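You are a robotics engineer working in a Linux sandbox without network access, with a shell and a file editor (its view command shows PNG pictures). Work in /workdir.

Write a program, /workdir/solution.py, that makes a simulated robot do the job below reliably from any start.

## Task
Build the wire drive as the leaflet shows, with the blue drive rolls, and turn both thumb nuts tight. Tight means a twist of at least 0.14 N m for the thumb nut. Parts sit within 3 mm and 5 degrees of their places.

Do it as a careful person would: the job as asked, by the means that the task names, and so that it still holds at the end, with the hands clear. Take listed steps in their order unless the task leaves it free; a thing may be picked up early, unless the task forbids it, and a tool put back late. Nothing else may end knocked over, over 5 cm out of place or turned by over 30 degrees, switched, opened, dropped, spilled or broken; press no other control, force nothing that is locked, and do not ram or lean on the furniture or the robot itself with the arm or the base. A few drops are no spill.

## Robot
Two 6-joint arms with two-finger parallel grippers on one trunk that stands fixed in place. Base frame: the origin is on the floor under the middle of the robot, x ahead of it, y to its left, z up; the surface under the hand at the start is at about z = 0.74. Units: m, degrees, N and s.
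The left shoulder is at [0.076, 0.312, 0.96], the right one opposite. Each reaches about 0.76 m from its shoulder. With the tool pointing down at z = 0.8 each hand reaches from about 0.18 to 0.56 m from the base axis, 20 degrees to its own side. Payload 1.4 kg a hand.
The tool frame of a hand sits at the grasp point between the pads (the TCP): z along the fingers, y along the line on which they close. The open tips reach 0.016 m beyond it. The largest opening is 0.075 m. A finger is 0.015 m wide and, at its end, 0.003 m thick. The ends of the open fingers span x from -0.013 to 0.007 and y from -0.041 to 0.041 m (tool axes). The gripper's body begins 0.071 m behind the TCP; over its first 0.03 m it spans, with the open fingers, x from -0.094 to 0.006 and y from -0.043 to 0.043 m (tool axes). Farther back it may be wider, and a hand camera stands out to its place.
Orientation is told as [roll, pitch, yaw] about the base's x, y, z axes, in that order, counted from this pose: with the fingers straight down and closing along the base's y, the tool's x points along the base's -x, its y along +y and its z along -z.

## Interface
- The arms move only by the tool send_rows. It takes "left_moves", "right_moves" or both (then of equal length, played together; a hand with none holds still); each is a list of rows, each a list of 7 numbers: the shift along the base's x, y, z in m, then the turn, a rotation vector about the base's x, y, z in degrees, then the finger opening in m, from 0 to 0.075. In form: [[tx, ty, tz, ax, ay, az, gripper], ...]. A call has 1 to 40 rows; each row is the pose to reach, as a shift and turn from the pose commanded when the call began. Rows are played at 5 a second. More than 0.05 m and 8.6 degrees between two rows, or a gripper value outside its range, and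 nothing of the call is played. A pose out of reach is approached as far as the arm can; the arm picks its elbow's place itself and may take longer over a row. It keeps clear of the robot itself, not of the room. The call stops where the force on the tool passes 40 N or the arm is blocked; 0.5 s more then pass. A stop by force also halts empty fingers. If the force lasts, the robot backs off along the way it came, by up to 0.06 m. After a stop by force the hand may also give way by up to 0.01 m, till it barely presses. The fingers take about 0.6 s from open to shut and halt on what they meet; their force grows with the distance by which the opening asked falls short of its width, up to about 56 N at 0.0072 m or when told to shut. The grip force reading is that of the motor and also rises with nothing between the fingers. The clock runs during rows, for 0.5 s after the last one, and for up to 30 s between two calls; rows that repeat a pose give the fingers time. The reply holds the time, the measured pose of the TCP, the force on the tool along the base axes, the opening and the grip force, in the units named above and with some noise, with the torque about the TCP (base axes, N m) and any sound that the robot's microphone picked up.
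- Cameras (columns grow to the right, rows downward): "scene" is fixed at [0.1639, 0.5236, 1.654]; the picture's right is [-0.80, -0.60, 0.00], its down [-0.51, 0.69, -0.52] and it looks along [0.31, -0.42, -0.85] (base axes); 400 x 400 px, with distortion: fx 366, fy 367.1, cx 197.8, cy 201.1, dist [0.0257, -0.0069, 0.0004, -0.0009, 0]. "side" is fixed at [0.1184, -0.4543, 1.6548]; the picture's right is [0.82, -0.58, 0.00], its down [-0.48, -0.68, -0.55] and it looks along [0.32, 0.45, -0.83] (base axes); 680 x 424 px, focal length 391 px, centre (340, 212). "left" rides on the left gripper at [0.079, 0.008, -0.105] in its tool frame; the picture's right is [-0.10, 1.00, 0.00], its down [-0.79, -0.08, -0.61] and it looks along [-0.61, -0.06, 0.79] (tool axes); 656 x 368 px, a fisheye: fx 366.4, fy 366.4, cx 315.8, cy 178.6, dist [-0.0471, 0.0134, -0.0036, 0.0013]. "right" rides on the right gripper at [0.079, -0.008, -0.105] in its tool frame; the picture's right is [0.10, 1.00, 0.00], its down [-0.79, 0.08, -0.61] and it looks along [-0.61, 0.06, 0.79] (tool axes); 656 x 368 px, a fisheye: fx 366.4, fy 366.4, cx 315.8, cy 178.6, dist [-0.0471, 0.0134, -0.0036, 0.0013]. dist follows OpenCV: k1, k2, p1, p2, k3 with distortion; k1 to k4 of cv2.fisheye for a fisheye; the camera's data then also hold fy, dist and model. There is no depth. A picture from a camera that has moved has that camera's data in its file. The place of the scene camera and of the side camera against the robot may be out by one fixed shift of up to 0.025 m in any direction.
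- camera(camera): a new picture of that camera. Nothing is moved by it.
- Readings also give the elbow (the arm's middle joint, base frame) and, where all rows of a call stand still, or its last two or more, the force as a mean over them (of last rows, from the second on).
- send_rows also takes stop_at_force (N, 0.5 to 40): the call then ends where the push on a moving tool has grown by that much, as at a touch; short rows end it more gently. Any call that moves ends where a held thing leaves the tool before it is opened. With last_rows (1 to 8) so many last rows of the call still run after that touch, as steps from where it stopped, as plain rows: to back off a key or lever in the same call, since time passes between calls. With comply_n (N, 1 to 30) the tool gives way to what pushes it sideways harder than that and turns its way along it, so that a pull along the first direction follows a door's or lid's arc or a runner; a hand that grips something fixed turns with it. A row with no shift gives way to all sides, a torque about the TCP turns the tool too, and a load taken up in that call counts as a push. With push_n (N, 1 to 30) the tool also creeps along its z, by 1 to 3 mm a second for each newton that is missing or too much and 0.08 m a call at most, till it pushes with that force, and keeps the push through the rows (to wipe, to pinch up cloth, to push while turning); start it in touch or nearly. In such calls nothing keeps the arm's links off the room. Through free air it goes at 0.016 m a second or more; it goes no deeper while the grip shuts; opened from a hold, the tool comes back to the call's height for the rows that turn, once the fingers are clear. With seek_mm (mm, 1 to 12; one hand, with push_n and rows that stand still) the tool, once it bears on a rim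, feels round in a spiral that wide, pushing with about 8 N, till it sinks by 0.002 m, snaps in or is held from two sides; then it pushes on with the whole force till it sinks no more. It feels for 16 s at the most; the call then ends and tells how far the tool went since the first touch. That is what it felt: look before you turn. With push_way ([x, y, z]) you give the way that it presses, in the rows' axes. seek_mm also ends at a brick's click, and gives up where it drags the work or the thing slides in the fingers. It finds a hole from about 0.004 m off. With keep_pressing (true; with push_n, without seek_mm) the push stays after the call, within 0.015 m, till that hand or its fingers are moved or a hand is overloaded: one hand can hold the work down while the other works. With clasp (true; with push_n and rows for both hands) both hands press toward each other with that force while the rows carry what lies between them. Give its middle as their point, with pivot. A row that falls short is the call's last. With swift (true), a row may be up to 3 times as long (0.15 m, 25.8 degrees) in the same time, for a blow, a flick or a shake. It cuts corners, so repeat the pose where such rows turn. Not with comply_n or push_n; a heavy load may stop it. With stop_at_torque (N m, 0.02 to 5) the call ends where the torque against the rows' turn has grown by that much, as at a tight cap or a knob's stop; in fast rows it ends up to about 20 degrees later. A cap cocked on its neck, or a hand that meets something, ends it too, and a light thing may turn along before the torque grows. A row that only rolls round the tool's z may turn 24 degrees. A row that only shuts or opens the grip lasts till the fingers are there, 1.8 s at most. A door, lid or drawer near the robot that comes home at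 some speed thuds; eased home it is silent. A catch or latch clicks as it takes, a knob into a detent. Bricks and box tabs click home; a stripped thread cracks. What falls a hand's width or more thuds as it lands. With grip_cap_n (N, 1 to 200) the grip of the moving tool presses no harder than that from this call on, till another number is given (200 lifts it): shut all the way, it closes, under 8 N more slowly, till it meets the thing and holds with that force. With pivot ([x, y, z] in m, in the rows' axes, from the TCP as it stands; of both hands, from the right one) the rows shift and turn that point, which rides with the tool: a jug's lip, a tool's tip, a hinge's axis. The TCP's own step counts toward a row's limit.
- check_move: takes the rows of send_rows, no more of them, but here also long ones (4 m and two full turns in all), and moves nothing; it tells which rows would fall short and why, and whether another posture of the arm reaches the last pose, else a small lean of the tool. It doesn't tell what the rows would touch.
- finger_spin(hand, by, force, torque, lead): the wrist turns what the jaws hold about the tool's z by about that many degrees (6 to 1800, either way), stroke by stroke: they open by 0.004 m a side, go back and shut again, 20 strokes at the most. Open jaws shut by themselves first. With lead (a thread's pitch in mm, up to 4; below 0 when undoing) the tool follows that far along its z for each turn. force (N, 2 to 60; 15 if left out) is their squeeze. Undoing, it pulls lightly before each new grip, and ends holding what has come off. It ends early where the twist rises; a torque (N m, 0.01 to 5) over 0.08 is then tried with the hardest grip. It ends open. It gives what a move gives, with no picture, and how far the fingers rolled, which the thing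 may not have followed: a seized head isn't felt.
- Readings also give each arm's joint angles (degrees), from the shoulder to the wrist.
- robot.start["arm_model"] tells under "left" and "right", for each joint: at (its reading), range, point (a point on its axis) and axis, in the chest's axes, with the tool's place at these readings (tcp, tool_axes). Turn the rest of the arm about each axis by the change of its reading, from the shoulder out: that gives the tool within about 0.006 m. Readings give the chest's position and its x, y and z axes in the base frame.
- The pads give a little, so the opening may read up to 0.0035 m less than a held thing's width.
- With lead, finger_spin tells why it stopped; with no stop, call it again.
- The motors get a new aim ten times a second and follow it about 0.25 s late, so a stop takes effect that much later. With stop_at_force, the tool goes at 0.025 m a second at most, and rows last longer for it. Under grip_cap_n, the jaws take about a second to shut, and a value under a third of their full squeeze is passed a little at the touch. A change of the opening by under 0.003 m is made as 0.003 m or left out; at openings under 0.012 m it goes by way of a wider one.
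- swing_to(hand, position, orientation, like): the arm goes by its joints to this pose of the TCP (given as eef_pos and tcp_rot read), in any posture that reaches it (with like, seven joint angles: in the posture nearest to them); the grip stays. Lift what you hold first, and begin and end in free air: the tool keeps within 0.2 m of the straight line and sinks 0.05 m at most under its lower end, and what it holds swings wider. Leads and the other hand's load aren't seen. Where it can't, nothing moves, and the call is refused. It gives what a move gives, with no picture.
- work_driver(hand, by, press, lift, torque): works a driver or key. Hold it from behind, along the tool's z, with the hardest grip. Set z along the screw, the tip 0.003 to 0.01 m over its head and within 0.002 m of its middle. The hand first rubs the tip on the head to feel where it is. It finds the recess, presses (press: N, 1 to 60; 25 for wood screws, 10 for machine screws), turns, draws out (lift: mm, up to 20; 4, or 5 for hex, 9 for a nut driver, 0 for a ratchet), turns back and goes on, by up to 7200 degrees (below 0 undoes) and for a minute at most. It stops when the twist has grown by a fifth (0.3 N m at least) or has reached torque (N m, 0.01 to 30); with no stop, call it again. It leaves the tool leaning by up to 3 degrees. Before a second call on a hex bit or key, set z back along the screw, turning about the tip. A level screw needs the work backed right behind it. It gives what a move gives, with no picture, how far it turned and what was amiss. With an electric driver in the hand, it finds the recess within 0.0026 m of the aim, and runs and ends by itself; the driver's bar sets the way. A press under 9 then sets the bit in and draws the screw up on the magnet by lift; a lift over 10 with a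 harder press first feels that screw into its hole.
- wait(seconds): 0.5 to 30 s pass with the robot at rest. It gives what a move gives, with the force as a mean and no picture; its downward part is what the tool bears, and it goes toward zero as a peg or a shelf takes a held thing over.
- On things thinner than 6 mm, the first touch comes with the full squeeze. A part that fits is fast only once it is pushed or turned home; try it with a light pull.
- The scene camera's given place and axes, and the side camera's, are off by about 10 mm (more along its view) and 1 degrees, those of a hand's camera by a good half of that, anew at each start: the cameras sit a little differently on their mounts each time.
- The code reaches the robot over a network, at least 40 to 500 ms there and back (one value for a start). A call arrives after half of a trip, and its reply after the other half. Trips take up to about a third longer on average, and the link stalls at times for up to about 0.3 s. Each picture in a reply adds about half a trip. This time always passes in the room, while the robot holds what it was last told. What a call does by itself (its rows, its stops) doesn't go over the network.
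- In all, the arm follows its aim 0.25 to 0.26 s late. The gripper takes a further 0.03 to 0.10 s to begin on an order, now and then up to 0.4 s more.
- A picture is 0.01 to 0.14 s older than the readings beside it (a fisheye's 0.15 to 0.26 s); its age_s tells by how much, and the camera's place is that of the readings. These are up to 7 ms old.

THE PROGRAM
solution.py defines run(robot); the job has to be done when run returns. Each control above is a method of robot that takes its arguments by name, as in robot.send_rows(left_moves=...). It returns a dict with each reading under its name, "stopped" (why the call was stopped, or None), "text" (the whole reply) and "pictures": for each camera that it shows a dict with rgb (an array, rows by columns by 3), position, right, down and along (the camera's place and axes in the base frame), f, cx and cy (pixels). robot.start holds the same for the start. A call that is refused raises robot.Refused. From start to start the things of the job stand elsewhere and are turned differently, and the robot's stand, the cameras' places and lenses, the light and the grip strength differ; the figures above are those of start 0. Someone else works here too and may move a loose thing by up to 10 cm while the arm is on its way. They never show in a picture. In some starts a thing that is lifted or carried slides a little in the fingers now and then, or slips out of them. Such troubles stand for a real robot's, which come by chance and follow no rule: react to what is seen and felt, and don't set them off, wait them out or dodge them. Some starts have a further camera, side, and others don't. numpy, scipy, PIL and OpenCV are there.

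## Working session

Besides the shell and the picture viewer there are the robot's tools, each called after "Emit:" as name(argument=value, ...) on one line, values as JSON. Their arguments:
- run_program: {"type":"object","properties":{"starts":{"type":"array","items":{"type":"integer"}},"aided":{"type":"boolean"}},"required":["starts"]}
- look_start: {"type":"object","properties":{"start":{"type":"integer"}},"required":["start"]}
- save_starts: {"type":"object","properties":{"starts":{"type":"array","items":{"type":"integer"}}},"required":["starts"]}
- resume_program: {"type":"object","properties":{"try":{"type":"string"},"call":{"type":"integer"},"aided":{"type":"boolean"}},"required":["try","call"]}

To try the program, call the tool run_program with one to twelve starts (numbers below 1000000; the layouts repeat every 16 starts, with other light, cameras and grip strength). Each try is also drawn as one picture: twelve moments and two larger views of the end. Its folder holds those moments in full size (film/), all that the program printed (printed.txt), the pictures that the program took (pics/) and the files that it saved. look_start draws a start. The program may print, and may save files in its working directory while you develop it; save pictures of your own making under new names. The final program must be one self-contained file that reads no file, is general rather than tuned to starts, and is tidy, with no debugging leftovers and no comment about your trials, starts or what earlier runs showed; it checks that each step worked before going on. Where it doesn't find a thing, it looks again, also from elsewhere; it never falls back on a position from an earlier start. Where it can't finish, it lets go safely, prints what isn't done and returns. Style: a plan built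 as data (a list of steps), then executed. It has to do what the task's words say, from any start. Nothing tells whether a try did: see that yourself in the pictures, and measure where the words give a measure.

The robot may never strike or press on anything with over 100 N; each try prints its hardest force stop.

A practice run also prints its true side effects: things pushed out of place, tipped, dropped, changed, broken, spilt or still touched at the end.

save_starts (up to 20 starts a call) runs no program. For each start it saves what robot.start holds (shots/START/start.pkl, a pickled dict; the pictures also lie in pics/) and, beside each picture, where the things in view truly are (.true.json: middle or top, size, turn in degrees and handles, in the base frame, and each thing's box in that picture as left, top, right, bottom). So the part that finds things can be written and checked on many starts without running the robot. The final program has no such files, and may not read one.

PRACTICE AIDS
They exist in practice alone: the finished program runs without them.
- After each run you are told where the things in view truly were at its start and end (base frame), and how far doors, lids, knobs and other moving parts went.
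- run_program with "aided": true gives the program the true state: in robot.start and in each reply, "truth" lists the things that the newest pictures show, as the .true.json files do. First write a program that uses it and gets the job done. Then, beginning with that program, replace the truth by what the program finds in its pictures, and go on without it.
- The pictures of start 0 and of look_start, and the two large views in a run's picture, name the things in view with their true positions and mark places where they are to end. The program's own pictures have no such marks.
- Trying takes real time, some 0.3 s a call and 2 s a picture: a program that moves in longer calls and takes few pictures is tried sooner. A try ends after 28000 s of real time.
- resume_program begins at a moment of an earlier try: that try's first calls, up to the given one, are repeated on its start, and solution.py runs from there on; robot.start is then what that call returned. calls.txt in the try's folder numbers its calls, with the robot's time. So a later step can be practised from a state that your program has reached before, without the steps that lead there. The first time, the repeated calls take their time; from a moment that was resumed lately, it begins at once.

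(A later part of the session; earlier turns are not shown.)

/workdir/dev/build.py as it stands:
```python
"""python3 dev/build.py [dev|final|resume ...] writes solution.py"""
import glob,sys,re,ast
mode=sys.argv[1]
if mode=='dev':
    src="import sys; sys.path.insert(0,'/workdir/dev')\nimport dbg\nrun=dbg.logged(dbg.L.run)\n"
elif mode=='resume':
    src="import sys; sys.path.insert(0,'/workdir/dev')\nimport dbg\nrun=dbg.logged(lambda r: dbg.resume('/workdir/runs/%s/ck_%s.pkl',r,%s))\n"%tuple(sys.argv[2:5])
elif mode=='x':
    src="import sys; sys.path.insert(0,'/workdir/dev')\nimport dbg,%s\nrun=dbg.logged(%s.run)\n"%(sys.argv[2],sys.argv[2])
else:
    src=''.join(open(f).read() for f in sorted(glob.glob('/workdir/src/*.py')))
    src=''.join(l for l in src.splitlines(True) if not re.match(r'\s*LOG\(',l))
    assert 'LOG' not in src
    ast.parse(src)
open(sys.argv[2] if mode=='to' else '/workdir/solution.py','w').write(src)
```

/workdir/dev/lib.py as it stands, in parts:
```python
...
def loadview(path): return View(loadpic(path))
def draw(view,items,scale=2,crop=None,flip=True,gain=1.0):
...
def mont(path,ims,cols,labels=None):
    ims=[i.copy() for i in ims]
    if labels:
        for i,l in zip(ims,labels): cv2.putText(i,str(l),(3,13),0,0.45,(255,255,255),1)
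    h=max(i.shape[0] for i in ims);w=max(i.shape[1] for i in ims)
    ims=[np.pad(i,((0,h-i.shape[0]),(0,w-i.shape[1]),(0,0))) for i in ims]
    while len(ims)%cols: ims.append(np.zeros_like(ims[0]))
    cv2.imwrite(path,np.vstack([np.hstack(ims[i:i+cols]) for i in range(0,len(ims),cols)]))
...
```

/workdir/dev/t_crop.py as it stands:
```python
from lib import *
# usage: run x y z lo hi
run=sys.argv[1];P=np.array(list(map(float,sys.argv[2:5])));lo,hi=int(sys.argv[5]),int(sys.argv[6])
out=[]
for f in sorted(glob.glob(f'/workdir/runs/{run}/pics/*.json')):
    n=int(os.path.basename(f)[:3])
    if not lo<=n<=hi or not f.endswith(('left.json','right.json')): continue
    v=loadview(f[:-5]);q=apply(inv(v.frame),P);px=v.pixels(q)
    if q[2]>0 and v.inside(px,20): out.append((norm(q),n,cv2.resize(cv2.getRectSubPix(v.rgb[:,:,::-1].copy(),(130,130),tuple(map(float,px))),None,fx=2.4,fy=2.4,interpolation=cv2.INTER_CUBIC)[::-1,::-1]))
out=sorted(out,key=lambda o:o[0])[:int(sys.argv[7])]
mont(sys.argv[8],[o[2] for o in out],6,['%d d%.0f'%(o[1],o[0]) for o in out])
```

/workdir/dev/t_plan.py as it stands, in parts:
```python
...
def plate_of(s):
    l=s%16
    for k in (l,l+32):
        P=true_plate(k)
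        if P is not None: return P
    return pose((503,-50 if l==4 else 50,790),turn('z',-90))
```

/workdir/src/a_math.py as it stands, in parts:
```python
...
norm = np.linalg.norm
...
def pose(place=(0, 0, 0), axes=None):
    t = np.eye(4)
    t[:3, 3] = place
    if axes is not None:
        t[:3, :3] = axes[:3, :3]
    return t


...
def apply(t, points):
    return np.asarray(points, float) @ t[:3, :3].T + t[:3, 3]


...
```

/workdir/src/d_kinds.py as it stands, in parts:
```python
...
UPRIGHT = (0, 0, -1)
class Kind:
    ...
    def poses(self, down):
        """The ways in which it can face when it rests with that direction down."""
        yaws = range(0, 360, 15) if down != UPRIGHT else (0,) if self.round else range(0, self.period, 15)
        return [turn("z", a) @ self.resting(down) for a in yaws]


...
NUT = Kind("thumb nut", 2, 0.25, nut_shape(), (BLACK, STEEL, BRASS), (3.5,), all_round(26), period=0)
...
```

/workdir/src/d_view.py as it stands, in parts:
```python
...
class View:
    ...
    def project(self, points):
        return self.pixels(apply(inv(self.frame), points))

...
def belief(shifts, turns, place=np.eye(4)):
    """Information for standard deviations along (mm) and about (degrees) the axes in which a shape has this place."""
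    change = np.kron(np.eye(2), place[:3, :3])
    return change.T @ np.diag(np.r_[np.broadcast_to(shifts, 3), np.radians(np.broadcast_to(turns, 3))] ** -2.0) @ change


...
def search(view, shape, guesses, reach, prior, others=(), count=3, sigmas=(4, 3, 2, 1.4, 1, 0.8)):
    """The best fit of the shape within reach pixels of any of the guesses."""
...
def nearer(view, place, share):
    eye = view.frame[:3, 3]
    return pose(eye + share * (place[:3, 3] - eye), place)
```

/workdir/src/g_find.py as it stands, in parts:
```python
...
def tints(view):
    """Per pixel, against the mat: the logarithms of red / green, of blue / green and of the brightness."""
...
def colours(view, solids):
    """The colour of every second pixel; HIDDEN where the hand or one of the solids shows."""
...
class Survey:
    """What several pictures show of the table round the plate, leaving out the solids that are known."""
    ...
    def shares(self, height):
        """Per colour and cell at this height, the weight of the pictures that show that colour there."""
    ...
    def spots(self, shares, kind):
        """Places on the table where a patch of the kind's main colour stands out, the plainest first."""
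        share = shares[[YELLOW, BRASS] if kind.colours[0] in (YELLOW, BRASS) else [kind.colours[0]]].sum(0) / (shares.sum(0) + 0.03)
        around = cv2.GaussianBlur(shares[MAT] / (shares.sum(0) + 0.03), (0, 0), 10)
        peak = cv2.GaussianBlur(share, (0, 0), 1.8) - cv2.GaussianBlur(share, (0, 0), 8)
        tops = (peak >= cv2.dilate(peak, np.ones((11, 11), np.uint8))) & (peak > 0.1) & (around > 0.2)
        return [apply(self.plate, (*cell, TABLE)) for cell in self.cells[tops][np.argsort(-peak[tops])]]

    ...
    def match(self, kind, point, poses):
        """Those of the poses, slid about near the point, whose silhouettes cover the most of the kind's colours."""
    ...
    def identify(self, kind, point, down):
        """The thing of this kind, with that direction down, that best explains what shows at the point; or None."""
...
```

```bash
cd /workdir; cat src/i_grips.py; cat dev/t_x6.py; cat dev/t_fallen.py; cat dev/t_way.py | head -40; ls runs/057_start312; ls runs/057_start312/pics | tail -12; cat src/e_chain.py
```

```text
# ---------------------------------------------------------------- choosing arm and grip

TILTS = (-24, -16, -8, 0, 8, 16, 24, 28, 32, 36, 40, 44, 48, 52, 56, 60, 64)
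PICKING_GAP, TIGHT_GAP, PLACING_GAP = 14, 9, 7
START_TURN = 25


class Grip:
    """The tool's pose in an upright part's frame. Grips of one style differ only by a turn that the part doesn't show."""

    slanted = False

    def __init__(self, kind, closing, tilt, floor):
        self.frame, self.width, self.flat = shift(*kind.hold, floor + 3), kind.widths[closing], kind.flat
        tool = pointing(closing, tilt)
        tips, pad = apply(tool, ((7, 0, TIP), (-3, 0, TIP))), apply(tool, (1, 0, 12))
        self.tool = shift(*(kind.hold - pad[:2]), floor - tips[:, 2].min()) @ tool
        self.closing, self.tilt = closing, tilt
        self.style = (tilt, floor, 0 if kind.round else closing)
        self.cost = ((tilt - 10) / 22) ** 2 + (floor - kind.floors[0]) / 6


def raised(tool, rise, slanted):
    """The tool lifted by this much; slanted, it first backs off along its fingers."""
    back = min(rise / -tool[2, 2], 45) * slanted
    return shift(z=rise + back * tool[2, 2]) @ tool @ shift(z=-back)


def clearance(kind, grip, gap):
    """How far the fingers stay from the part when they are open by this gap."""
    return kind.shape.distance(apply(grip.tool, hand_cloud(round(grip.width + gap)))).min()


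def headroom(kind, grip, downs, gap):
    """How far the hand stays over the table when the part rests with one of these directions down, less a margin for its body."""
    cloud = hand_cloud(round(grip.width + gap))
    return (downs @ kind.shape.skin.T).max(-1) - (downs @ apply(grip.tool, cloud).T + 4 * (cloud[:, 2] < -20)).max(-1)


@functools.lru_cache(maxsize=None)
def grips_of(kind):
    grips = [Grip(kind, *choice) for choice in itertools.product(kind.widths, TILTS, kind.floors)]
    return [grip for grip in grips if headroom(kind, grip, np.array(UPRIGHT), 5) > 1
            and min(clearance(kind, grip, gap) for gap in (5, PICKING_GAP)) > 0.9]


def strain(arm, tool):
    """How awkward this pose is for the arm: 0 is easy, from 1 on it is out of bounds."""
    q, (low, high) = arm.angles(tool), arm.chain.range.T
    stretch = (34 - arm.spare(q)) / (34 - LEAST_BEND)
    if stretch >= 1:
        return stretch
    margin = min(np.r_[np.delete(angles - low, 2), high - angles].min() for angles in (q, arm.readings(q)))
    wrist = apply(tool, arm.chain.wrist) - arm.chain.base
    return max(0.0, stretch, (22 - margin) / 18, (260 - norm(wrist[:2])) / 100)


def effort(arm, tool):
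    worst, q = strain(arm, tool), arm.angles(tool)
    return math.inf if worst >= 1 else 3 * worst ** 2 + (q[5] / 110) ** 2 + (max(0, 75 - arm.chain.bend(q)) / 70) ** 2


def cost_of(bench, arm, tool, opening, without, slanted=False):
    """The effort of this pose, and more where the hand comes near to something, there or on its way up. A slanted grip may graze."""
    cost = effort(arm, tool)
    if cost == math.inf:
        return cost
    cloud = arm.cloud(opening)
    tools = [raised(tool, rise, slanted) for rise in (0, 6, 12, 25)] + [arm.drawn_in(raised(tool, rise, slanted)) for rise in (50, 90)]
    room = bench.room(np.vstack([apply(t, cloud) for t in tools]), without, 7.0)
    return math.inf if room < 0.8 - 2.3 * slanted else cost + (7 - room) ** 2 / 10 + 6 * max(0, 0.8 - room)


def blindness(bench, thing, place, eye):
    """The share of the thing that other things would hide from this eye."""
    points = apply(place, thing.kind.shape.skin[::9])
    hidden = np.zeros(len(points), bool)
    for shape, where in bench.solids(thing):
        hidden |= shape.hides(apply(inv(where), eye), apply(inv(where), points))
    return hidden.mean()


def cost_at(bench, arm, thing, place, grip, gap):
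    """The cost of holding the thing at this place: more where the camera can't see it, or such a grip has failed."""
    tool = place @ grip.tool
    cost = cost_of(bench, arm, tool, grip.width + gap, thing, grip.slanted)
    if cost < math.inf:
        cost += 4 * blindness(bench, thing, place, (tool @ arm.mount)[:3, 3]) ** 2
        cost += sum(1.5 for other, tried in thing.failures if other is arm and angle(tool @ inv(tried)) < 25)
    return cost


def holds(bench, thing, place, gap):
    """The arms and grips that can hold the thing at this place, as (cost, arm, grip), best first.

    On the plate the elbow has to be well bent, also while a nut is turned: a stretched arm follows badly.
    """
    options = []
    for arm, grip in itertools.product(bench.arms, grips_of(thing.kind)):
        cost = cost_at(bench, arm, thing, place, grip, gap) + grip.cost / 2
        if cost < math.inf:
            if gap == PLACING_GAP:
                tools = [place @ turn("z", a) @ grip.tool for a in ((-START_TURN, START_TURN) if thing.kind is NUT else (0,))]
                cost += max(max(0, 39 - arm.chain.bend(arm.angles(t))) ** 2 / 60 + 20 * (strain(arm, t) >= 1) for t in tools)
            options.append((cost, arm, grip))
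    return sorted(options, key=lambda option: option[0])


class Way:
    """One carry: this arm, open by the gap, takes the thing with this grip and brings it to the end, which is its seat if final."""

    def __init__(self, cost, arm, grip, gap, thing, end, final=True):
        self.cost, self.arm, self.grip, self.gap, self.thing, self.end, self.final = cost, arm, grip, gap, thing, end, final


def direct_ways(thing, end, takes, puts, gap):
    best = {(arm, grip.style): (cost, grip) for cost, arm, grip in reversed(puts)}
    return [Way(cost + best[arm, grip.style][0], arm, grip, gap, thing, end @ turn("z", best[arm, grip.style][1].closing - grip.closing))
            for cost, arm, grip in takes if (arm, grip.style) in best]


def free_points(bench, thing):
    """Points on bare mat where the thing would be well clear of all else, and the hand clear of the arms' board."""
    around = 34 + thing.kind.shape.radius
    ring = np.array([(r * math.cos(a), r * math.sin(a), 6) for r in np.linspace(0, around, 5) for a in np.arange(24) * math.pi / 12])
    return [point for point in bench.bare if bench.room(point + ring, thing) > 2 and PLATFORM.distance(point[None] + (0, 0, 125))[0] > 75]


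def relay_ways(bench, thing, takes, puts, gap):
    """Ways to set the thing down where one of the grips in puts can take it up again."""
    def varied(options):
        return list({(arm, grip.tilt, grip.closing // 90): (cost, arm, grip) for cost, arm, grip in reversed(options[:80])}.values())

    def best(options, place):
        return min(((cost + effort(arm, place @ grip.tool), cost, arm, grip) for cost, arm, grip in options), key=lambda o: o[0])

    takes, puts = (sorted(varied(options), key=lambda o: o[0])[:8] for options in (takes, puts))
    places = [pose(point, upright(thing.place)) @ turn("z", yaw) @ thing.kind.resting(UPRIGHT)
              for point in free_points(bench, thing) for yaw in range(0, 360, 45)]
    legs = sorted(((best(takes, place), best(puts, place), place) for place in places),
                  key=lambda leg: leg[0][0] + leg[1][0] + norm(leg[2][:2, 3] - thing.place[:2, 3]) / 500)
    return [Way(sum(cost + cost_of(bench, arm, place @ grip.tool, grip.width + gap, thing) for _, cost, arm, grip in (first, last)),
                first[2], first[3], gap, thing, place, False) for first, last, place in legs[:20]]


def easiest(ways):
    return min((way for way in ways if way.cost < math.inf), key=lambda way: way.cost, default=None)


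def usual_way(bench, things, seat, relay, gap):
    """The easiest way to bring one of these upright things to the seat, by way of the mat where that is much easier; or None."""
    ways, options = [], []
    for thing in things:
        takes, puts = holds(bench, thing, thing.place, gap), holds(bench, thing, seat, PLACING_GAP)
        ways += direct_ways(thing, seat, takes, puts, gap)
        options += [(thing, takes, puts)] * bool(takes and puts)
    least = min((way.cost for way in ways), default=math.inf)
    for thing, takes, puts in options:
        if least == math.inf or relay and takes[0][0] + puts[0][0] + 2.5 < least:
            ways += [way for way in relay_ways(bench, thing, takes, puts, gap) if way.cost + 2.5 < least]
    return easiest(ways)
from t_fallen import *
ims=[];ls=[]
run='056_start280';P=plate_of(8);leaf=leaflet_of(8);xy=(640,-352)
for lo,hi in ((112,175),(196,260)):
    vs=[]
    for g in sorted(glob.glob(f'/workdir/runs/{run}/pics/*t.json')):
        n=int(os.path.basename(g)[:3])
        if not lo<=n<=hi: continue
        v=loadview(g[:-5]);q=apply(inv(v.frame),(*xy,750))
        if not(q[2]>0 and v.inside(v.pixels(q),25)): continue
        if v.inside(v.project(P[:3,3]),-30):
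            r=plate_in(v,P)
            if r.score>0.3 and r.length>200: v.frame=P@inv(r.place)@v.frame;vs.append(v)
    sol=[(PLATE,P),(LEAFLET,leaf)];S=Survey(vs,P,sol);sp=S.spots(S.shares(8),(RED,));p=min(sp,key=lambda p:norm(p[:2]-xy));print(len(vs),p)
    use=[vs[k] for k in S.best_views(p,4)];t0=time.time()
    t=stray_near([pose(p)],list(map(tuple,directions(40))),sol,use,TENSIONER);print(len(use),'%.2f'%t.score,t.middle.round(),(-t.place[2,:3]).round(2),'%.0fs'%(time.time()-t0))
    for v in use: ims.append(draw(v,[(t.kind.shape,t.place)],2,(110,130)));ls.append(run)
B=bench_of(8);B.loose=[x for x in B.loose if x.kind is not TENSIONER]+[t];w=best_way(B,[t],B.plate,True);print(w and (w.cost,w.arm.side,w.grip.frame[:3,3],lean(w.end)))
mont('/workdir/v/a.png',ims,8,ls)
from t_way import *
import lib as L
L.LOG=lambda *a:None
CASES=[('053_start249',SMALL_GEAR,(333,73),149,270),('053_start250',LARGE_GEAR,(337,28),135,156),('053_start243',LEFT_ARM,(190,-14),120,330),('052_start202',RIGHT_ARM,(624,252),615,645),('053_start240',RIGHT_ARM,(271,49),175,200),('053_start241',LEFT_ARM,(242,-36),150,175)]
def views_of(run,xy,lo,hi):
    f='/workdir/v/fv_%s.pkl'%run
    if os.path.exists(f): return pickle.load(open(f,'rb'))
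    P=plate_of(int(run.split('start')[1])%16);vs=[]
    for g in sorted(glob.glob(f'/workdir/runs/{run}/pics/*t.json')):
        n=int(os.path.basename(g)[:3])
        if not lo<=n<=hi: continue
        v=loadview(g[:-5]);q=apply(inv(v.frame),(*xy,750))
        if not(q[2]>0 and v.inside(v.pixels(q),25)): continue
        if v.inside(v.project(P[:3,3]),-30):
            r=plate_in(v,P)
            if r.score>0.3 and r.length>200: v.frame=P@inv(r.place)@v.frame;vs.append(v);continue
        v.lone=True;vs.append(v)
    pickle.dump((P,vs),open(f,'wb'));return P,vs
if __name__=='__main__':
  ims=[];ls=[]
  for run,k,xy,lo,hi in CASES:
    P,vs=views_of(run,xy,lo,hi);good=[v for v in vs if not hasattr(v,'lone')] or vs[-3:]
    print(run,len(vs),len(good));S=Survey(good,P,[(PLATE,P)]);keep=k.shape.usual
    for under in (False,True):
        sh=k.shape;pts,tan=sh.points,sh.tangents
        if not under: sh.points,sh.tangents=pts[:keep],tan[:keep]
        res=[t for d in (UPRIGHT,*FALLS[k]) if (t:=S.identify(k,np.array([*xy,740.]),d))]
        print('  ',under,' '.join('%.2f%s'%(t.score,(-t.place[2,:3]).round(1)) for t in sorted(res,key=lambda t:-t.score)[:4]))
        if res and under:
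            t=max(res,key=lambda t:t.score)
            for i in S.best_views(t.middle,2): ims.append(draw(good[i],[(k.shape,t.place)],3,(110,100)));ls.append(run)
        sh.points,sh.tangents=pts,tan
  mont('/workdir/v/a.png',ims,6,ls)
from t_plan import *
def leaflet_of(s):
    for k in (s%16,s%16+32):
        for f in glob.glob(f'/workdir/shots/{k}/pics/*.true.json'):
            for t in json.load(open(f))['things']:
                if t['name']=='leaflet':
                    T=pose(np.array(t['centre'])*1000,turn('z',t['yaw']))@shift(0,-96+7,0);T[2,3]=740;return T
def things_of(s):
    out={}
    for k in (s%16,s%16+32):
        for t in truth_of(k): out.setdefault(tuple(t.place[:2,3].round()),t)
    P=plate_of(s)
    for t in out.values():
        if t.kind in(BLUE_ROLL,YELLOW_ROLL): t.kind=YELLOW_ROLL if min(norm(apply(P,(x,y,-50))-t.place[:3,3]) for x,y in ((265,-40),(190,35)))<3 else BLUE_ROLL
    return list(out.values())
def bench_of(s):
    d=startpkl(s);B=Bench([Arm(None,n,d) for n in ('left','right')]);B.plate=plate_of(s);B.loose=things_of(s);B.leaflet=leaflet_of(s)
    B.bare=apply(B.plate,[(x,y,TABLE) for x in range(-280,281,40) for y in range(-160,161,40)]);return B
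if __name__=='__main__':
  for s in map(int,sys.argv[1:]):
    B=bench_of(s);t0=time.time();out=[]
    for st in PLAN:
        if st.action=='tighten': continue
        k=st.kind;o=''
        for relay in (True,False):
            w=best_way(B,[t for t in B.loose if t.kind is k],B.plate@st.seat@turn('z',st.swing),relay)
            if w is None: o+='NONE';break
            o+='%s%d:%.0f>%.0f(%.1f) '%(w.arm.side[0],w.grip.tilt,w.arm.angles(w.thing.place@w.grip.tool)[2],w.arm.angles(w.end@w.grip.tool)[2],w.cost)
            if w.final: B.loose.remove(w.thing);break
            w.thing.place=w.end
        B.fitted[st.label]=Thing(k,st.seat);out.append(''.join(x[0] for x in st.label.split()).upper()+' '+o)
    print(s,'%.0fs'%(time.time()-t0),'| '.join(out))
calls.txt
film
film.png
pics
printed.txt
solution.py
437_right.json
437_right.png
442_right.json
442_right.png
444_right.json
444_right.png
448_right.json
448_right.png
452_right.json
452_right.png
456_right.json
456_right.png


# ---------------------------------------------------------------- an arm's joints

JOINTS = [0, 1, 3, 4, 5, 6]


class Chain:
    """The six joints of one arm: a swivel, three parallel hinges, and two wrist axes that meet."""

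    def __init__(self, start, side):
        model = start["arm_model"][side]
        chest = pose(np.array(start["chest position"]) * 1000, np.array(start["chest axes"]).T)
        self.rest = np.array(model["at"], float)[JOINTS]
        self.range = np.array(model["range"], float)[JOINTS]
        self.points = apply(chest, np.array(model["point"])[JOINTS] * 1000)
        self.axes = np.array([unit(chest[:3, :3] @ a) for a in np.array(model["axis"])[JOINTS]])
        u, _, v = np.linalg.svd(np.array(model["tool_axes"]).T)
        self.tool = chest @ pose(np.array(model["tcp"]) * 1000, u @ v)
        along = np.linalg.lstsq(np.c_[self.axes[5], -self.axes[4]], self.points[4] - self.points[5], rcond=None)[0]
        wrist = self.points[5] + along[0] * self.axes[5]
        self.wrist = apply(inv(self.tool), wrist)
        self.base = self.points[0] * (1, 1, 0)
        out = cross(self.axes[1], np.array([0, 0, 1.0]))
        joints = [complex(p[2], (p - self.base) @ out) for p in (*self.points[1:4], wrist)]
        self.shoulder, self.links = joints[0], np.abs(np.diff(joints))
        self.zero = 0.0
        self.signs = np.array([np.sign(self.axes[0, 2]), 1, 1, 1, 1, 1])
        for k in (4, 5):
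            change = self.solve(self.forward(self.rest + np.eye(6)[k])) - self.solve(self.tool)
            self.signs[k] = np.sign(change[k])
        self.zero = self.rest - self.solve(self.tool)

    def frames(self, q):
        """How each link has moved from its rest, and the joints' points and axes."""
        moved, points, axes = np.eye(4), [], []
        for point, axis, change in zip(self.points, self.axes, np.radians(q - self.rest)):
            points.append(apply(moved, point))
            axes.append(moved[:3, :3] @ axis)
            r = rot(axis * change)
            moved = moved @ pose(point - r @ point, r)
        return moved, np.array(points), np.array(axes)

    def forward(self, q):
        return self.frames(q)[0] @ self.tool

    def nudge(self, q, move):
        """The joints' turns that shift the tool by this much to first order, held in check near the straight elbow."""
        swivel, upper, bend, wrist, aside, _ = np.radians((q - self.zero) * self.signs).tolist()
        a, b, c = (cmath.rect(*link) for link in zip(self.links, (upper, upper + bend, upper + bend + wrist)))
        flat = complex(*move[:2]) * cmath.rect(1, -swivel)
        swing, last = flat.imag / (self.shoulder + a + b + c).imag, c / abs(c)
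        pitch = swing * last.real * math.tan(aside)
        span = (complex(move[2], flat.real) - 1j * c * pitch) / abs(a * b) * math.sin(bend) / (math.sin(bend) ** 2 + 0.009)
        first, second = (span * b.conjugate()).real, -(span * a.conjugate()).real
        return self.signs * np.degrees([swing, first, second - first, pitch - second, -swing * last.imag, swing * last.real / math.cos(aside)])

    def bend(self, q):
        return q[2] - self.zero[2]

    def solve(self, tool):
        """The joint angles for a tool pose; out of reach, the elbow's bend is negative."""
        wrist = apply(tool, self.wrist) - self.base
        swivel = math.atan2(wrist[1], wrist[0])
        out, side = np.array([math.cos(swivel), math.sin(swivel), 0]), np.array([-math.sin(swivel), math.cos(swivel), 0])
        z = tool[:3, 2]
        last = complex(z[2], z @ out)
        span = complex(wrist[2], wrist @ out) - self.links[2] * last / abs(last) - self.shoulder
        a, b = self.links[:2]
        cosine = (abs(span) ** 2 - a * a - b * b) / (2 * a * b)
        bend = math.acos(max(cosine, -1.0)) if cosine < 1 else -min(math.sqrt(2 * (cosine - 1)), 2.0)
        upper = np.angle(span) - math.atan2(b * math.sin(bend), a + b * math.cos(bend))
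        hinge = unit(cross(side, z))
        roll = math.atan2(tool[:3, 1] @ hinge, tool[:3, 0] @ hinge)
        angles = np.degrees([swivel, upper, bend, np.angle(last) - upper - bend, math.asin(z @ side), roll])
        middle = self.range.mean(1)
        return middle + wrap(self.signs * angles + self.zero - middle)
```

```bash
cd /workdir; python3 dev/build.py dev >/dev/null; cd dev; cat > t_y1.py <<'E'
from t_fallen import *
run='057_start312';P=plate_of(8)
ims=[];ls=[]
for n in (47,52,100,110,417,425,433,442,444,448,452,456):
    g=glob.glob(f'/workdir/runs/{run}/pics/{n:03d}_*t.json')
    if not g: print('none',n);continue
    v=loadview(g[0][:-5]);px=v.project(np.array([100,-488,747.]))
    x,y=map(int,px);w=v.rgb[max(y-45,0):y+45,max(x-45,0):x+45]
    print(n,px.round(),'eye',v.frame[:3,3].round(),'median',np.median(v.rgb[...,1]),'local',np.percentile(w[...,1],(10,50,90)) if w.size else None)
    ims.append(np.uint8(255*(v.rgb/255)**0.55));ls.append(str(n))
mont('/workdir/v/a.png',[cv2.resize(i,(492,276)) for i in ims],3,ls)
E
python3 t_y1.py; sed -n 130,206p ../src/d_view.py; cat ../src/d_kinds.py
```

```text
47 [198.  65.] eye [ 245. -476. 1044.] median 66.0 local [20. 31. 36.]
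52 [211.  25.] eye [ 205. -513. 1044.] median 60.0 local [13. 24. 28.]
100 [184.  99.] eye [ 276. -432. 1043.] median 60.0 local [21. 30. 37.]
110 [212.  21.] eye [ 201. -515. 1044.] median 60.0 local [13. 23. 28.]
417 [201.  66.] eye [ 244. -476. 1043.] median 62.0 local [18. 28. 33.]
425 [186. 102.] eye [ 276. -432. 1040.] median 65.0 local [23. 34. 41.]
433 [211.  22.] eye [ 202. -516. 1044.] median 69.0 local [16. 28. 33.]
442 [347. 112.] eye [  39. -468.  911.] median 43.0 local [11. 23. 31.]
444 [348. 156.] eye [  35. -467.  875.] median 31.0 local [ 5. 14. 25.]
448 [183.  97.] eye [ 277. -434. 1041.] median 60.0 local [20. 30. 36.]
452 [303.   5.] eye [ 102. -460. 1026.] median 73.0 local [15. 31. 38.]
456 [444. 130.] eye [-102. -519. 1047.] median 68.0 local [23. 31. 56.]
    trust = total / (total + 0.15) * length / (12 * sigma ** 2)
    to_camera = inv(view.frame) @ place
    seen = apply(to_camera, points)
    slope = np.stack([((view.pixels(seen + 0.01 * to_camera[:3, k]) - pixels) * normals).sum(1) for k in range(3)], 1) * 100
    rows = np.hstack([slope, cross(points, slope)])
    return (rows.T * trust) @ rows, rows.T @ (trust * miss), (weights.max(1) * length).sum(), length.sum()


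class Fit:
    def __init__(self, place, score, length, information):
        self.place, self.score, self.length, self.information = place, score, length, information
        self.gain = (score - 0.2) * length


def belief(shifts, turns, place=np.eye(4)):
    """Information for standard deviations along (mm) and about (degrees) the axes in which a shape has this place."""
    change = np.kron(np.eye(2), place[:3, :3])
    return change.T @ np.diag(np.r_[np.broadcast_to(shifts, 3), np.radians(np.broadcast_to(turns, 3))] ** -2.0) @ change


def fit(views, shape, start, prior, others=(), expected=None, sigmas=(3, 2, 1.4, 1, 0.8, 0.8)):
    """Moves the shape from start until its edges lie on those of the pictures."""
    place, expected = start, start if expected is None else expected
    for sigma in sigmas:
        for _ in range(2):
            left, right, matched, length = map(sum, zip(*(evidence(v, shape, place, others, sigma) for v in views)))
            step = np.linalg.solve(left + prior, right - prior @ untwist(inv(expected) @ place))
            place = place @ twist(step)
            if step @ left @ step < 0.05:
                break
    return Fit(place, matched / max(length, 1e-6), length, left)


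def slide_scores(view, shape, place, others, r):
    """How well the edges match when the shape's picture slides by up to r double pixels; and the middle of that picture."""
    _, pixels, normals, scale = outline(view, shape, place, others)
    total = np.zeros((2 * r + 1, 2 * r + 1), np.float32)
    if len(pixels) < 8:
        return total, None
    pick = slice(None, None, max(1, len(pixels) // 300))
    pixels, normals, scale = pixels[pick], normals[pick], np.minimum(scale[pick] * shape.step, 5.0)
    maps = np.pad(view.maps, ((0, 0), (r, r + 1), (r, r + 1)))
    way = np.round(np.arctan2(normals[:, 1], normals[:, 0]) * 8 / math.pi).astype(int) % 8
    for k, (u, v), weight in zip(way, np.round((pixels - 0.5) / 2).astype(int), scale / scale.sum()):
        total += maps[k, v:v + 2 * r + 1, u:u + 2 * r + 1] * np.float32(weight)
    return total, pixels.mean(0)


def best_slides(view, shape, place, others, reach, count=3):
    """The slides of the shape's picture, within reach pixels, at which its edges match best."""
    r = int(reach / 2) + 1
    total, middle = slide_scores(view, shape, place, others, r)
    if middle is None:
        return []
    rows, columns = np.nonzero(total >= cv2.dilate(total, np.ones((5, 5), np.uint8)))
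    order = np.argsort(-total[rows, columns])[:count]
    return [(total[rows[i], columns[i]], middle, middle + 2.0 * np.array([columns[i] - r, rows[i] - r])) for i in order]


def swung(view, place, old, new):
    """The place turned about the camera so that what showed at pixel old shows at pixel new."""
    about = pose(view.frame[:3, 3])
    return about @ pose(axes=rot(cross(view.rays(old), view.rays(new)))) @ inv(about) @ place


def search(view, shape, guesses, reach, prior, others=(), count=3, sigmas=(4, 3, 2, 1.4, 1, 0.8)):
    """The best fit of the shape within reach pixels of any of the guesses."""
    starts = [(score, swung(view, guess, old, new)) for guess in guesses
              for score, old, new in best_slides(view, shape, guess, others, reach, 2)]
    fits = [fit([view], shape, start, prior, others, sigmas=sigmas)
            for _, start in sorted(starts, key=lambda s: -s[0])[:count]]
    return max(fits, key=lambda f: f.gain, default=Fit(guesses[0], 0.0, 0.0, np.zeros((6, 6))))


def nearer(view, place, share):
    eye = view.frame[:3, 3]
    return pose(eye + share * (place[:3, 3] - eye), place)


MAT, BLUE, GREEN, RED, YELLOW, BRASS, STEEL, BLACK, OTHER, HIDDEN = range(10)
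UPRIGHT = (0, 0, -1)


class Kind:
    """A kind of part and how it is taken: about an upright through hold, with the fingertips down to one of the floors.

    widths maps the directions of closing (degrees from the part's y) to the width between the pads.
    """

    def __init__(self, name, count, weight, shape, colours, floors, widths, hold=(0, 0), period=360):
        self.name, self.count, self.weight, self.shape, self.colours = name, count, weight, shape, colours
        self.floors, self.widths, self.hold, self.period = floors, widths, hold, period
        self.round, self.flat = period < 90, len(widths) <= 4
        self.worth = np.zeros(HIDDEN + 1, np.float32)
        self.worth[[MAT, *colours]] = [-1, 1] + [0.6] * (len(colours) - 1)

    def levels(self, place):
        """The heights of the part's lowest and highest point."""
        heights = apply(place, self.shape.skin)[:, 2]
        return heights.min(), heights.max()

    def resting(self, down):
        """The part with this direction of its own pointing down, on the level 0, with its middle over the origin."""
        place = arc(down, UPRIGHT)
        return shift(*-apply(place, self.shape.centre)[:2], -self.levels(place)[0]) @ place

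    def like(self, place, old):
        """The pose or, if the part looks the same after half a turn, that one: whichever is nearer to the old."""
        return min((place @ turn("z", a) for a in range(0, 360, max(self.period, 180))), key=lambda p: angle(p @ inv(old)))

    def poses(self, down):
        """The ways in which it can face when it rests with that direction down."""
        yaws = range(0, 360, 15) if down != UPRIGHT else (0,) if self.round else range(0, self.period, 15)
        return [turn("z", a) @ self.resting(down) for a in yaws]


def all_round(width):
    return dict.fromkeys(range(0, 360, 15), width)


def four_ways(thickness, length):
    return {0: thickness, 90: length, 180: thickness, 270: length}


PLATE, LEAFLET, PLATFORM = plate_shape(), leaflet_shape(), platform_shape()
SMALL_GEAR = Kind("small gear", 1, 0.4, gear_shape(12, 13.45, 11.95, 8.96, 4.03, 18), (BRASS, YELLOW, BLACK), (9.8,), all_round(18), period=30)
LARGE_GEAR = Kind("large gear", 2, 0.9, gear_shape(20, 20.9, 19.15, 10.67, 5.07, 20), (STEEL, BLACK), (10.2,), all_round(21.3), period=18)
BLUE_ROLL = Kind("blue drive roll", 2, 0.75, roll_shape(), (BLUE, STEEL, BLACK), (2.0,), all_round(40), period=0)
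YELLOW_ROLL = Kind("yellow drive roll", 2, 0.75, BLUE_ROLL.shape, (YELLOW, BRASS, STEEL, BLACK), (2.0,), all_round(40), period=0)
NUT = Kind("thumb nut", 2, 0.25, nut_shape(), (BLACK, STEEL, BRASS), (3.5,), all_round(26), period=0)
MIDDLE_GUIDE = Kind("middle guide", 1, 0.9, middle_guide_shape(), (BRASS, YELLOW), (20.0, 25.0), four_ways(13.8, 23.7), period=180)
INLET_GUIDE = Kind("inlet guide", 1, 0.3, inlet_guide_shape(), (GREEN, BRASS), (20.0, 25.0), four_ways(15.5, 19.6))
LEFT_ARM = Kind("left pressure arm", 1, 1.75, arm_shape(-1), (STEEL, BLACK), (30.0, 33.5), four_ways(11.8, 23.7), (-27.7, -2.2))
RIGHT_ARM = Kind("right pressure arm", 1, 1.75, arm_shape(1), (STEEL, BLACK), (30.0, 33.5), four_ways(11.8, 23.7), (27.7, -2.2))
TENSIONER = Kind("tensioner", 2, 0.8, tensioner_shape(), (RED, BLACK, STEEL), (11.0, 15.7), all_round(16.2))
KINDS = (SMALL_GEAR, LARGE_GEAR, BLUE_ROLL, YELLOW_ROLL, NUT, MIDDLE_GUIDE, INLET_GUIDE, LEFT_ARM, RIGHT_ARM, TENSIONER)
# The directions, in a part's frame, that can point down when it has fallen over; those that look alike are left out.
FALLS = {SMALL_GEAR: ((0, 1, 0), (0, 0.92, 0.38), (0, 0.01, 1)), LARGE_GEAR: ((0, 1, 0), (0, 0.78, 0.62), (0, 0.01, 1)),
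         BLUE_ROLL: ((0, 1, 0),), YELLOW_ROLL: (), NUT: ((0, 1, 0),), MIDDLE_GUIDE: ((0, 1, 0), (1, 0, 0)),
         TENSIONER: ((1, -0.08, 0), (0, 1, 0)),
         INLET_GUIDE: ((0, 1, 0), (0, -1, 0), (0, 0.01, 1), (-0.73, 0, -0.68), (0.87, 0, -0.49), (-1, 0, 0)),
         LEFT_ARM: ((-0.08, 1, 0), (0.5, -0.3, 0.8), (0, -0.43, 0.9), (0.96, -0.26, 0), (-0.72, -0.69, 0)),
         RIGHT_ARM: ((0.08, 1, 0), (-0.5, -0.3, 0.8), (0, -0.43, 0.9), (-0.96, -0.26, 0), (0.72, -0.69, 0))}


class Thing:
    """One part. When it is lost, place tells where it was last and searches how often it has been looked for since.

    It is shaken once the fingers have been at it; failures lists the arms and poses that didn't get it.
    """

    def __init__(self, kind, place, score=1.0):
        self.kind, self.place, self.score = kind, place, score
        self.lost, self.searches, self.shaken, self.failures = False, 0, False, []

    @property
    def middle(self):
        return apply(self.place, self.kind.shape.centre)

    @property
    def fallen(self):
        return lean(self.place) > 8

    def found_at(self, place):
        self.place, self.lost, self.searches = self.kind.like(place, self.place), False, 0

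    def doubt(self, shifts, yaw):
        """The belief that it has slid by about so many millimetres and turned by about so many degrees."""
        tip = 2.5 if self.fallen else 0.3
        return belief((shifts, shifts, min(2, shifts / 1.5)), (tip, tip, yaw), self.place)

    def covers(self, point):
        return self.kind.shape.distance(apply(inv(self.place), [(*point[:2], self.middle[2])]))[0] < 6
```

View /workdir/v/a.png

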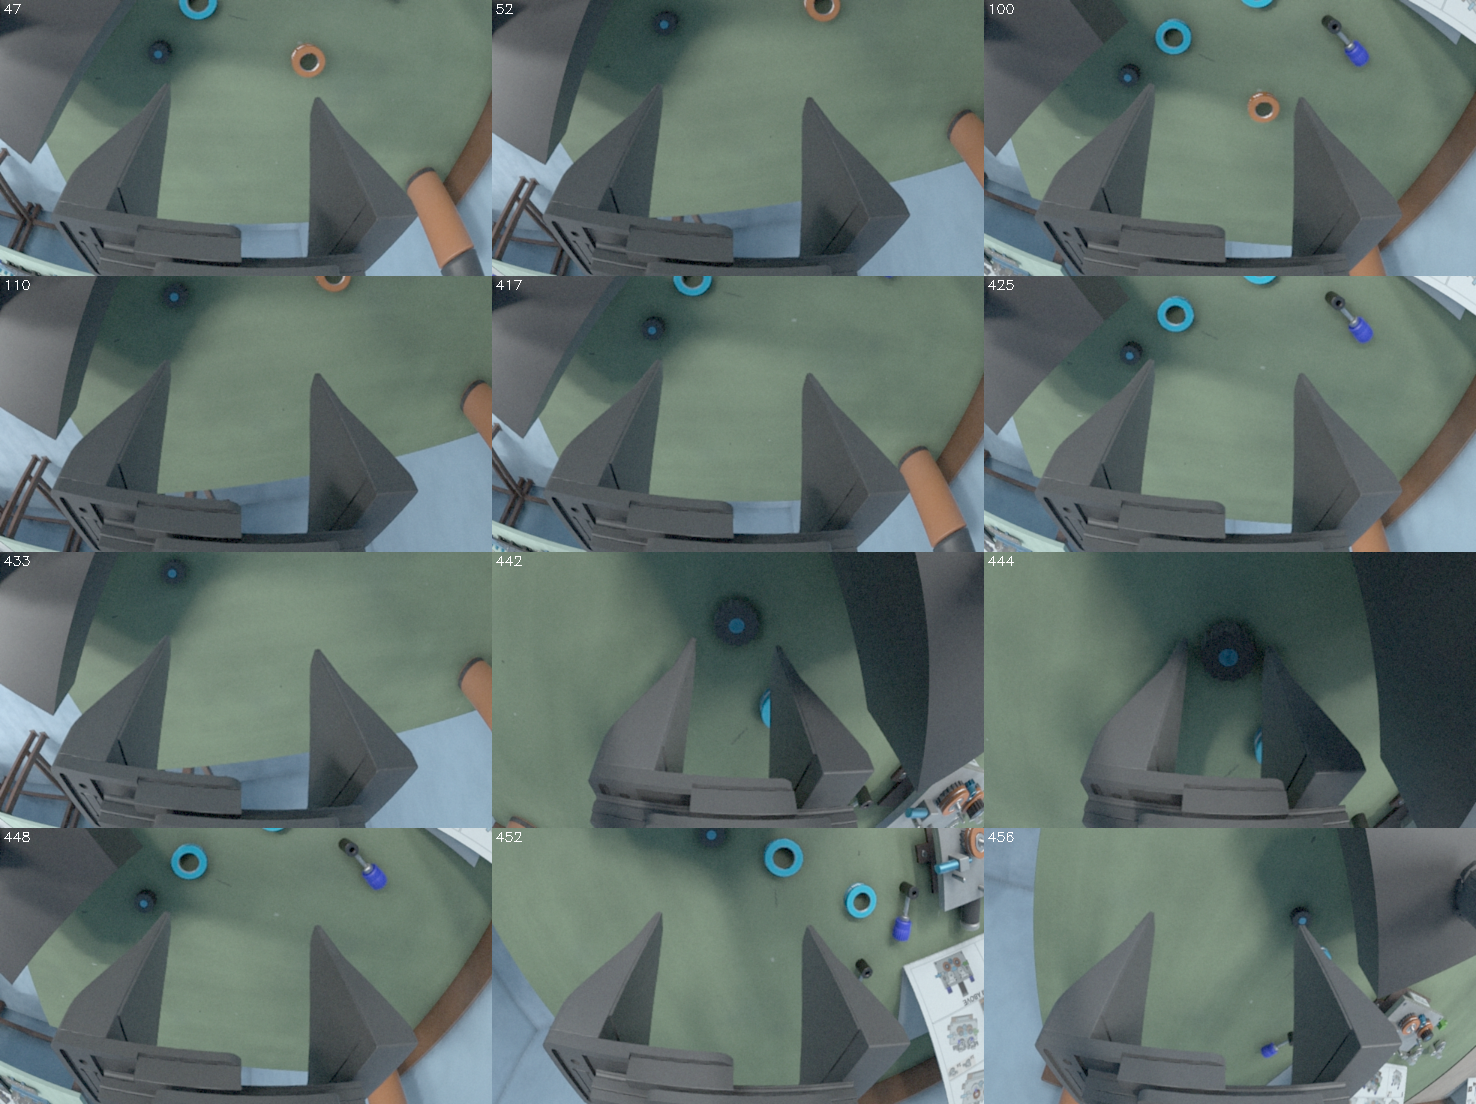

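```bash
cd /workdir/dev; cat > t_y2.py <<'E'
from t_fallen import *
run='057_start312';P=plate_of(8)
def ld(n): return loadview(glob.glob(f'/workdir/runs/{run}/pics/{n:03d}_*t.json')[0][:-5])
true=pose((100,-488,740))
ims=[];ls=[]
for n in (47,52,100,110,417,425,442,444,448):
    v=ld(n);f=search(v,NUT.shape,[nearer(v,true,k) for k in (0.9,1,1.1)],30,belief((6,6,6),(2,2,8)),())
    lab=colours(v,());px=(v.project(apply(f.place,NUT.shape.centre))/2).astype(int);w=lab[max(px[1]-22,0):px[1]+22,px[0]-22:px[0]+22]
    S=Survey([v],P,[]);foot=f.place[:3,3]*(1,1,0)+(0,0,740)
    t=S.identify(NUT,foot,UPRIGHT);m=S.match(NUT,foot,NUT.poses(UPRIGHT))[0]
    tt=tints(v)[max(px[1]*2-40,0):px[1]*2+40,px[0]*2-40:px[0]*2+40]
    print(n,'%.2f'%f.score,f.place[:3,3].round(),np.bincount(w.ravel(),minlength=10),'fill %.2f'%m[0],t and '%.2f'%t.score,np.median(tt.reshape(-1,3),0).round(2),[p[:2].round() for p in S.spots(S.shares(8),NUT) if norm(p-foot)<60])
    ims.append(draw(v,[(NUT.shape,f.place)],3,(90,90)));ls.append(str(n))
mont('/workdir/v/a.png',ims,5,ls)
E
time python3 t_y2.py; grep -n "def loadview" -A14 lib.py t_*.py | head -30
```

```text
47 0.32 [ 105. -501.  738.] [  86    0    0    0    0   38    0  244 1568    0] fill 0.75 0.36 [ 0.16 -0.23 -0.83] []
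52 0.26 [ 103. -506.  739.] [  51    0    0    0    0   53    0  412 1112    0] fill 0.71 0.28 [ 0.17 -0.26 -1.  ] []
100 0.37 [ 106. -495.  738.] [  39    0    0    0    7   49   89  321 1431    0] fill 0.75 0.42 [ 0.16 -0.23 -0.81] []
110 0.21 [ 105. -507.  740.] [ 40   0   0   0   0  64   0 436 956   0] fill 0.69 0.14 [ 0.17 -0.27 -1.03] []
417 0.34 [ 105. -500.  739.] [  84    0    0    0    0   41    0  269 1542    0] fill 0.71 0.38 [ 0.16 -0.24 -0.84] []
425 0.44 [ 107. -495.  739.] [  57    0    0    0    5   43  116  314 1401    0] fill 0.77 0.49 [ 0.16 -0.22 -0.8 ] []
442 0.21 [  86. -493.  741.] [   0    0    0    0    0  131    0 1076  729    0] fill 0.81 0.28 [ 0.22 -0.22 -1.37] []
444 0.19 [  82. -490.  747.] [   0    0    0    0    0  167    0 1740   29    0] fill 0.88 0.15 [ 0.38 -0.12 -1.92] []
448 0.40 [ 108. -495.  738.] [  44    0    0    0    6   45   88  294 1459    0] fill 0.75 0.44 [ 0.16 -0.24 -0.81] []
lib.py:7:def loadview(path): return View(loadpic(path))
lib.py-8-def draw(view,items,scale=2,crop=None,flip=True,gain=1.0):
lib.py-9-    im=cv2.resize(np.clip(view.rgb[:,:,::-1]*float(gain),0,255).astype('uint8'),None,fx=scale,fy=scale,interpolation=cv2.INTER_CUBIC)
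lib.py-10-    cols=[(0,255,255),(255,0,255),(255,255,0),(0,0,255),(0,255,0)];allp=[]
lib.py-11-    for i,(s,T) in enumerate(items):
lib.py-12-        _,px,_,_=outline(view,s,T,[x for j,x in enumerate(items) if j!=i]);allp.append(px)
lib.py-13-        for u,v in (px+0.5)*scale-0.5: 
lib.py-14-            im[int(round(v)),int(round(u))]=cols[i%5]
lib.py-15-            if scale>2: im[int(round(v)):int(round(v))+2,int(round(u)):int(round(u))+2]=cols[i%5]
lib.py-16-    if crop:
lib.py-17-        c=view.project(apply(items[0][1],items[0][0].centre))*scale;w,h=crop[0]*scale,crop[1]*scale
lib.py-18-        im=cv2.getRectSubPix(im,(int(w),int(h)),(float(round(c[0]))+0.5,float(round(c[1]))+0.5))
lib.py-19-    return im[::-1,::-1].copy() if flip and view.fisheye else im
lib.py-20-def mont(path,ims,cols,labels=None):
lib.py-21-    ims=[i.copy() for i in ims]
real	0m2.035s
user	0m2.172s
sys	0m0.157s
```

```bash
cd /workdir; grep -n "def arm_shape" -A22 src/c_parts.py; grep -n "def plate_shape" -A32 src/c_parts.py; cat runs/057_start303/printed.txt | head; cd dev; python3 t_crop.py 057_start303 589 103 766 555 640 8 /workdir/v/b.png; cat t_x2.py | head -30
```

```text
84:def arm_shape(side):
85-    """A pressure arm whose fork points to that side."""
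86-    s = Shape(1.2)
87-    flip = np.array([side, 1])
88-    cheek = np.array([(10.2, 5.4), (6.6, -25.9), (9.4, -34.1), (14.6, -36.7), (22.4, -36.0), (42.2, -3.4), (42.2, 5.4)])
89-    s.cylinder((0, 0, 0), 10.6, 27.4, rims=(1,))
90-    s.ring((0, 0, 27.4), 4.2)
91-    s.prism(rectangle((15.9, 39.6), (-8.1, 3.7)) * flip, 27.9, 42)
92-    s.cylinder((side * 16.7, -26, 8.2), 20, 11)
93-    s.ring((side * 16.7, -26, 27.9), 4.9)
94-    s.prism(cheek * flip, 22.5, 27.9, rims=(1,), sides=False)
95-    s.prism(cheek * flip, 0, 4.7, rims=(), sides=False)
96-    for z in (4.7, 22.5):
97-        s.line((*cheek[4] * flip, z), (*cheek[5] * flip, z))
98-    s.prism(rectangle((10.2, 42.2), (-4.5, 5.4)) * flip, 0, 22.5, rims=(), sides=False)
99-    s.prism(rectangle((42.2, 66), (-4.5, 5.6)) * flip, 0, 7.4)
100-    for prong in ((42.2, 51.9), (60.2, 66)):
101-        s.prism(rectangle(prong, (-4.5, 5.6)) * flip, 7.4, 21.3, rims=(1,))
102-    s.underside()
103-    for a, b in zip(cheek[1:5], cheek[2:6]):
104-        s.line((*a * flip, 0), (*b * flip, 0))
105-    for radius in (10.6, 4.2):
106-        s.ring((0, 0, 0), radius)
16:def plate_shape():
17-    s = Shape(2.0)
18-    s.box((-87.9, 87.9), (-57.9, 61.9), (-11.4, 0))
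19-    s.cylinder((*SMALL_PIN, 0), 3.9, 14.5)
20-    for side, stud, arm_pin, side_pin in zip((-1, 1), STUDS, ARM_PINS, SIDE_PINS):
21-        s.ring((side * 79.9, -49.7, 0), 3.85)
22-        s.cylinder((*stud, 0), 4.95, 20)
23-        s.cylinder((*stud, 20), 3.65, 8.1, rims=(1,))
24-        s.cylinder((*arm_pin, 0), 3.9, 28.9)
25-        s.cylinder((*side_pin, 0), 2.9, 21)
26-    for (x, y), (a, b) in ((MIDDLE_POCKET, (12.4, 7.35)), (INLET_POCKET, (10.3, 8.35))):
27-        s.loop(np.c_[rectangle((x - a, x + a), (y - b, y + b)), np.zeros(4)])
28-    s.box((60.1, 77.4), (-7.45, 7.45), (0, 21.8))
29-    s.cylinder((77.4, 0, 14.4), 5.25, 32.1, "x")
30-    s.cylinder((48, 0, 14.4), 2.1, 12.1, "x")
31-    s.cylinder((0, 43, -28.8), 16.4, 78.2, "y", rims=(1,))
32-    s.box((-36.8, 36.8), (-47.6, 43), (-44.7, -11.4), rims=(), sides=False)
33-    s.box((-69.9, 69.9), (-57.5, 60), (TABLE, -44.7), rims=(1,), sides=False)
34-    s.box((-98, 98), (-11, 11), (TABLE, -42), rims=(), sides=False)
35-    return s.done()
36-
37-
38-def gear_shape(teeth, tip, root, hub, bore, height):
39-    s = Shape(0.9)
40-    a = (np.arange(teeth)[:, None] + (-0.39, -0.12, 0.12, 0.39)).ravel() * 2 * math.pi / teeth
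41-    r = np.tile((root, tip, tip, root), teeth)
42-    s.loop(np.c_[r * np.cos(a), r * np.sin(a), np.full(len(a), 8.3)])
43-    s.cylinder((0, 0, 0), root + 0.5, 8.2, rims=(), sides=False)
44-    s.cylinder((0, 0, 8.3), hub, height - 8.3, rims=(1,))
45-    s.ring((0, 0, height), bore)
46-    s.underside()
47-    s.loop(np.c_[r * np.cos(a), r * np.sin(a), np.full(len(a), -0.1)])
48-    s.ring((0, 0, -0.1), bore)
fit right pressure arm: the left arm stopped short: stopped in row 15 (left hand): the held thing left the tool; the commanded pose is now the measured one
fit right pressure arm: no arm can bring the right pressure arm
fit right pressure arm: no arm can bring the right pressure arm
fit right pressure arm: no arm can bring the right pressure arm
fit right pressure arm: no arm can bring the right pressure arm
fit right pressure arm: no arm can bring the right pressure arm
fit right pressure arm: no arm can bring the right pressure arm
fit right pressure arm: no arm can bring the right pressure arm
fit right pressure arm: no arm can bring the right pressure arm
fit right pressure arm: no arm can bring the right pressure arm
from t_way import *
import lib as L
L.LOG=lambda *a:None
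B=bench_of(10)
for lab in ('small gear','left large gear','right large gear','left blue roll'): B.fitted[lab]=Thing(L.SEATS[lab].kind,L.SEATS[lab].place)
B.loose=[t for t in B.loose if t.kind not in(SMALL_GEAR,LARGE_GEAR,BLUE_ROLL)]
print(ARM_PINS,STUDS,SIDE_PINS,B.plate.round(2))
d=pickle.load(open('/workdir/runs/055_start266/stray229.pkl','rb')) if 0 else None
R=arc(unit(np.array([-0.25,0.08,-0.97])),UPRIGHT)[:3,:3]
for yaw in (0,90,180,270):
  pl=pose(np.array([501.8,42,801.3]),turn('z',yaw))@pose(axes=R)@pose(-BLUE_ROLL.shape.centre);t=Thing(BLUE_ROLL,pl);B.loose.append(t)
  print(yaw,'overlap',min(o.distance(apply(inv(w)@pl,t.kind.shape.skin)).min() for o,w in B.assembly()))
  Rg=Righting(BLUE_ROLL);res=[]
  for p,on in zip(Rg.pinches,Rg.onward):
    aw=Rg.awkwardness(p,-pl[2,:3],40)
    if aw+on<math.inf:
      for arm in B.arms:
        if effort(arm,pl@p.tool)<math.inf:
            res.append((B.room(np.vstack([apply(raised(pl@p.tool,r,True),arm.cloud(p.width+6)) for r in (0,6,12,25)]),t,7),p.width,arm.side))
  print(len(Rg.pinches),len(res),sorted(res,reverse=True)[:4]);B.loose.remove(t)
```

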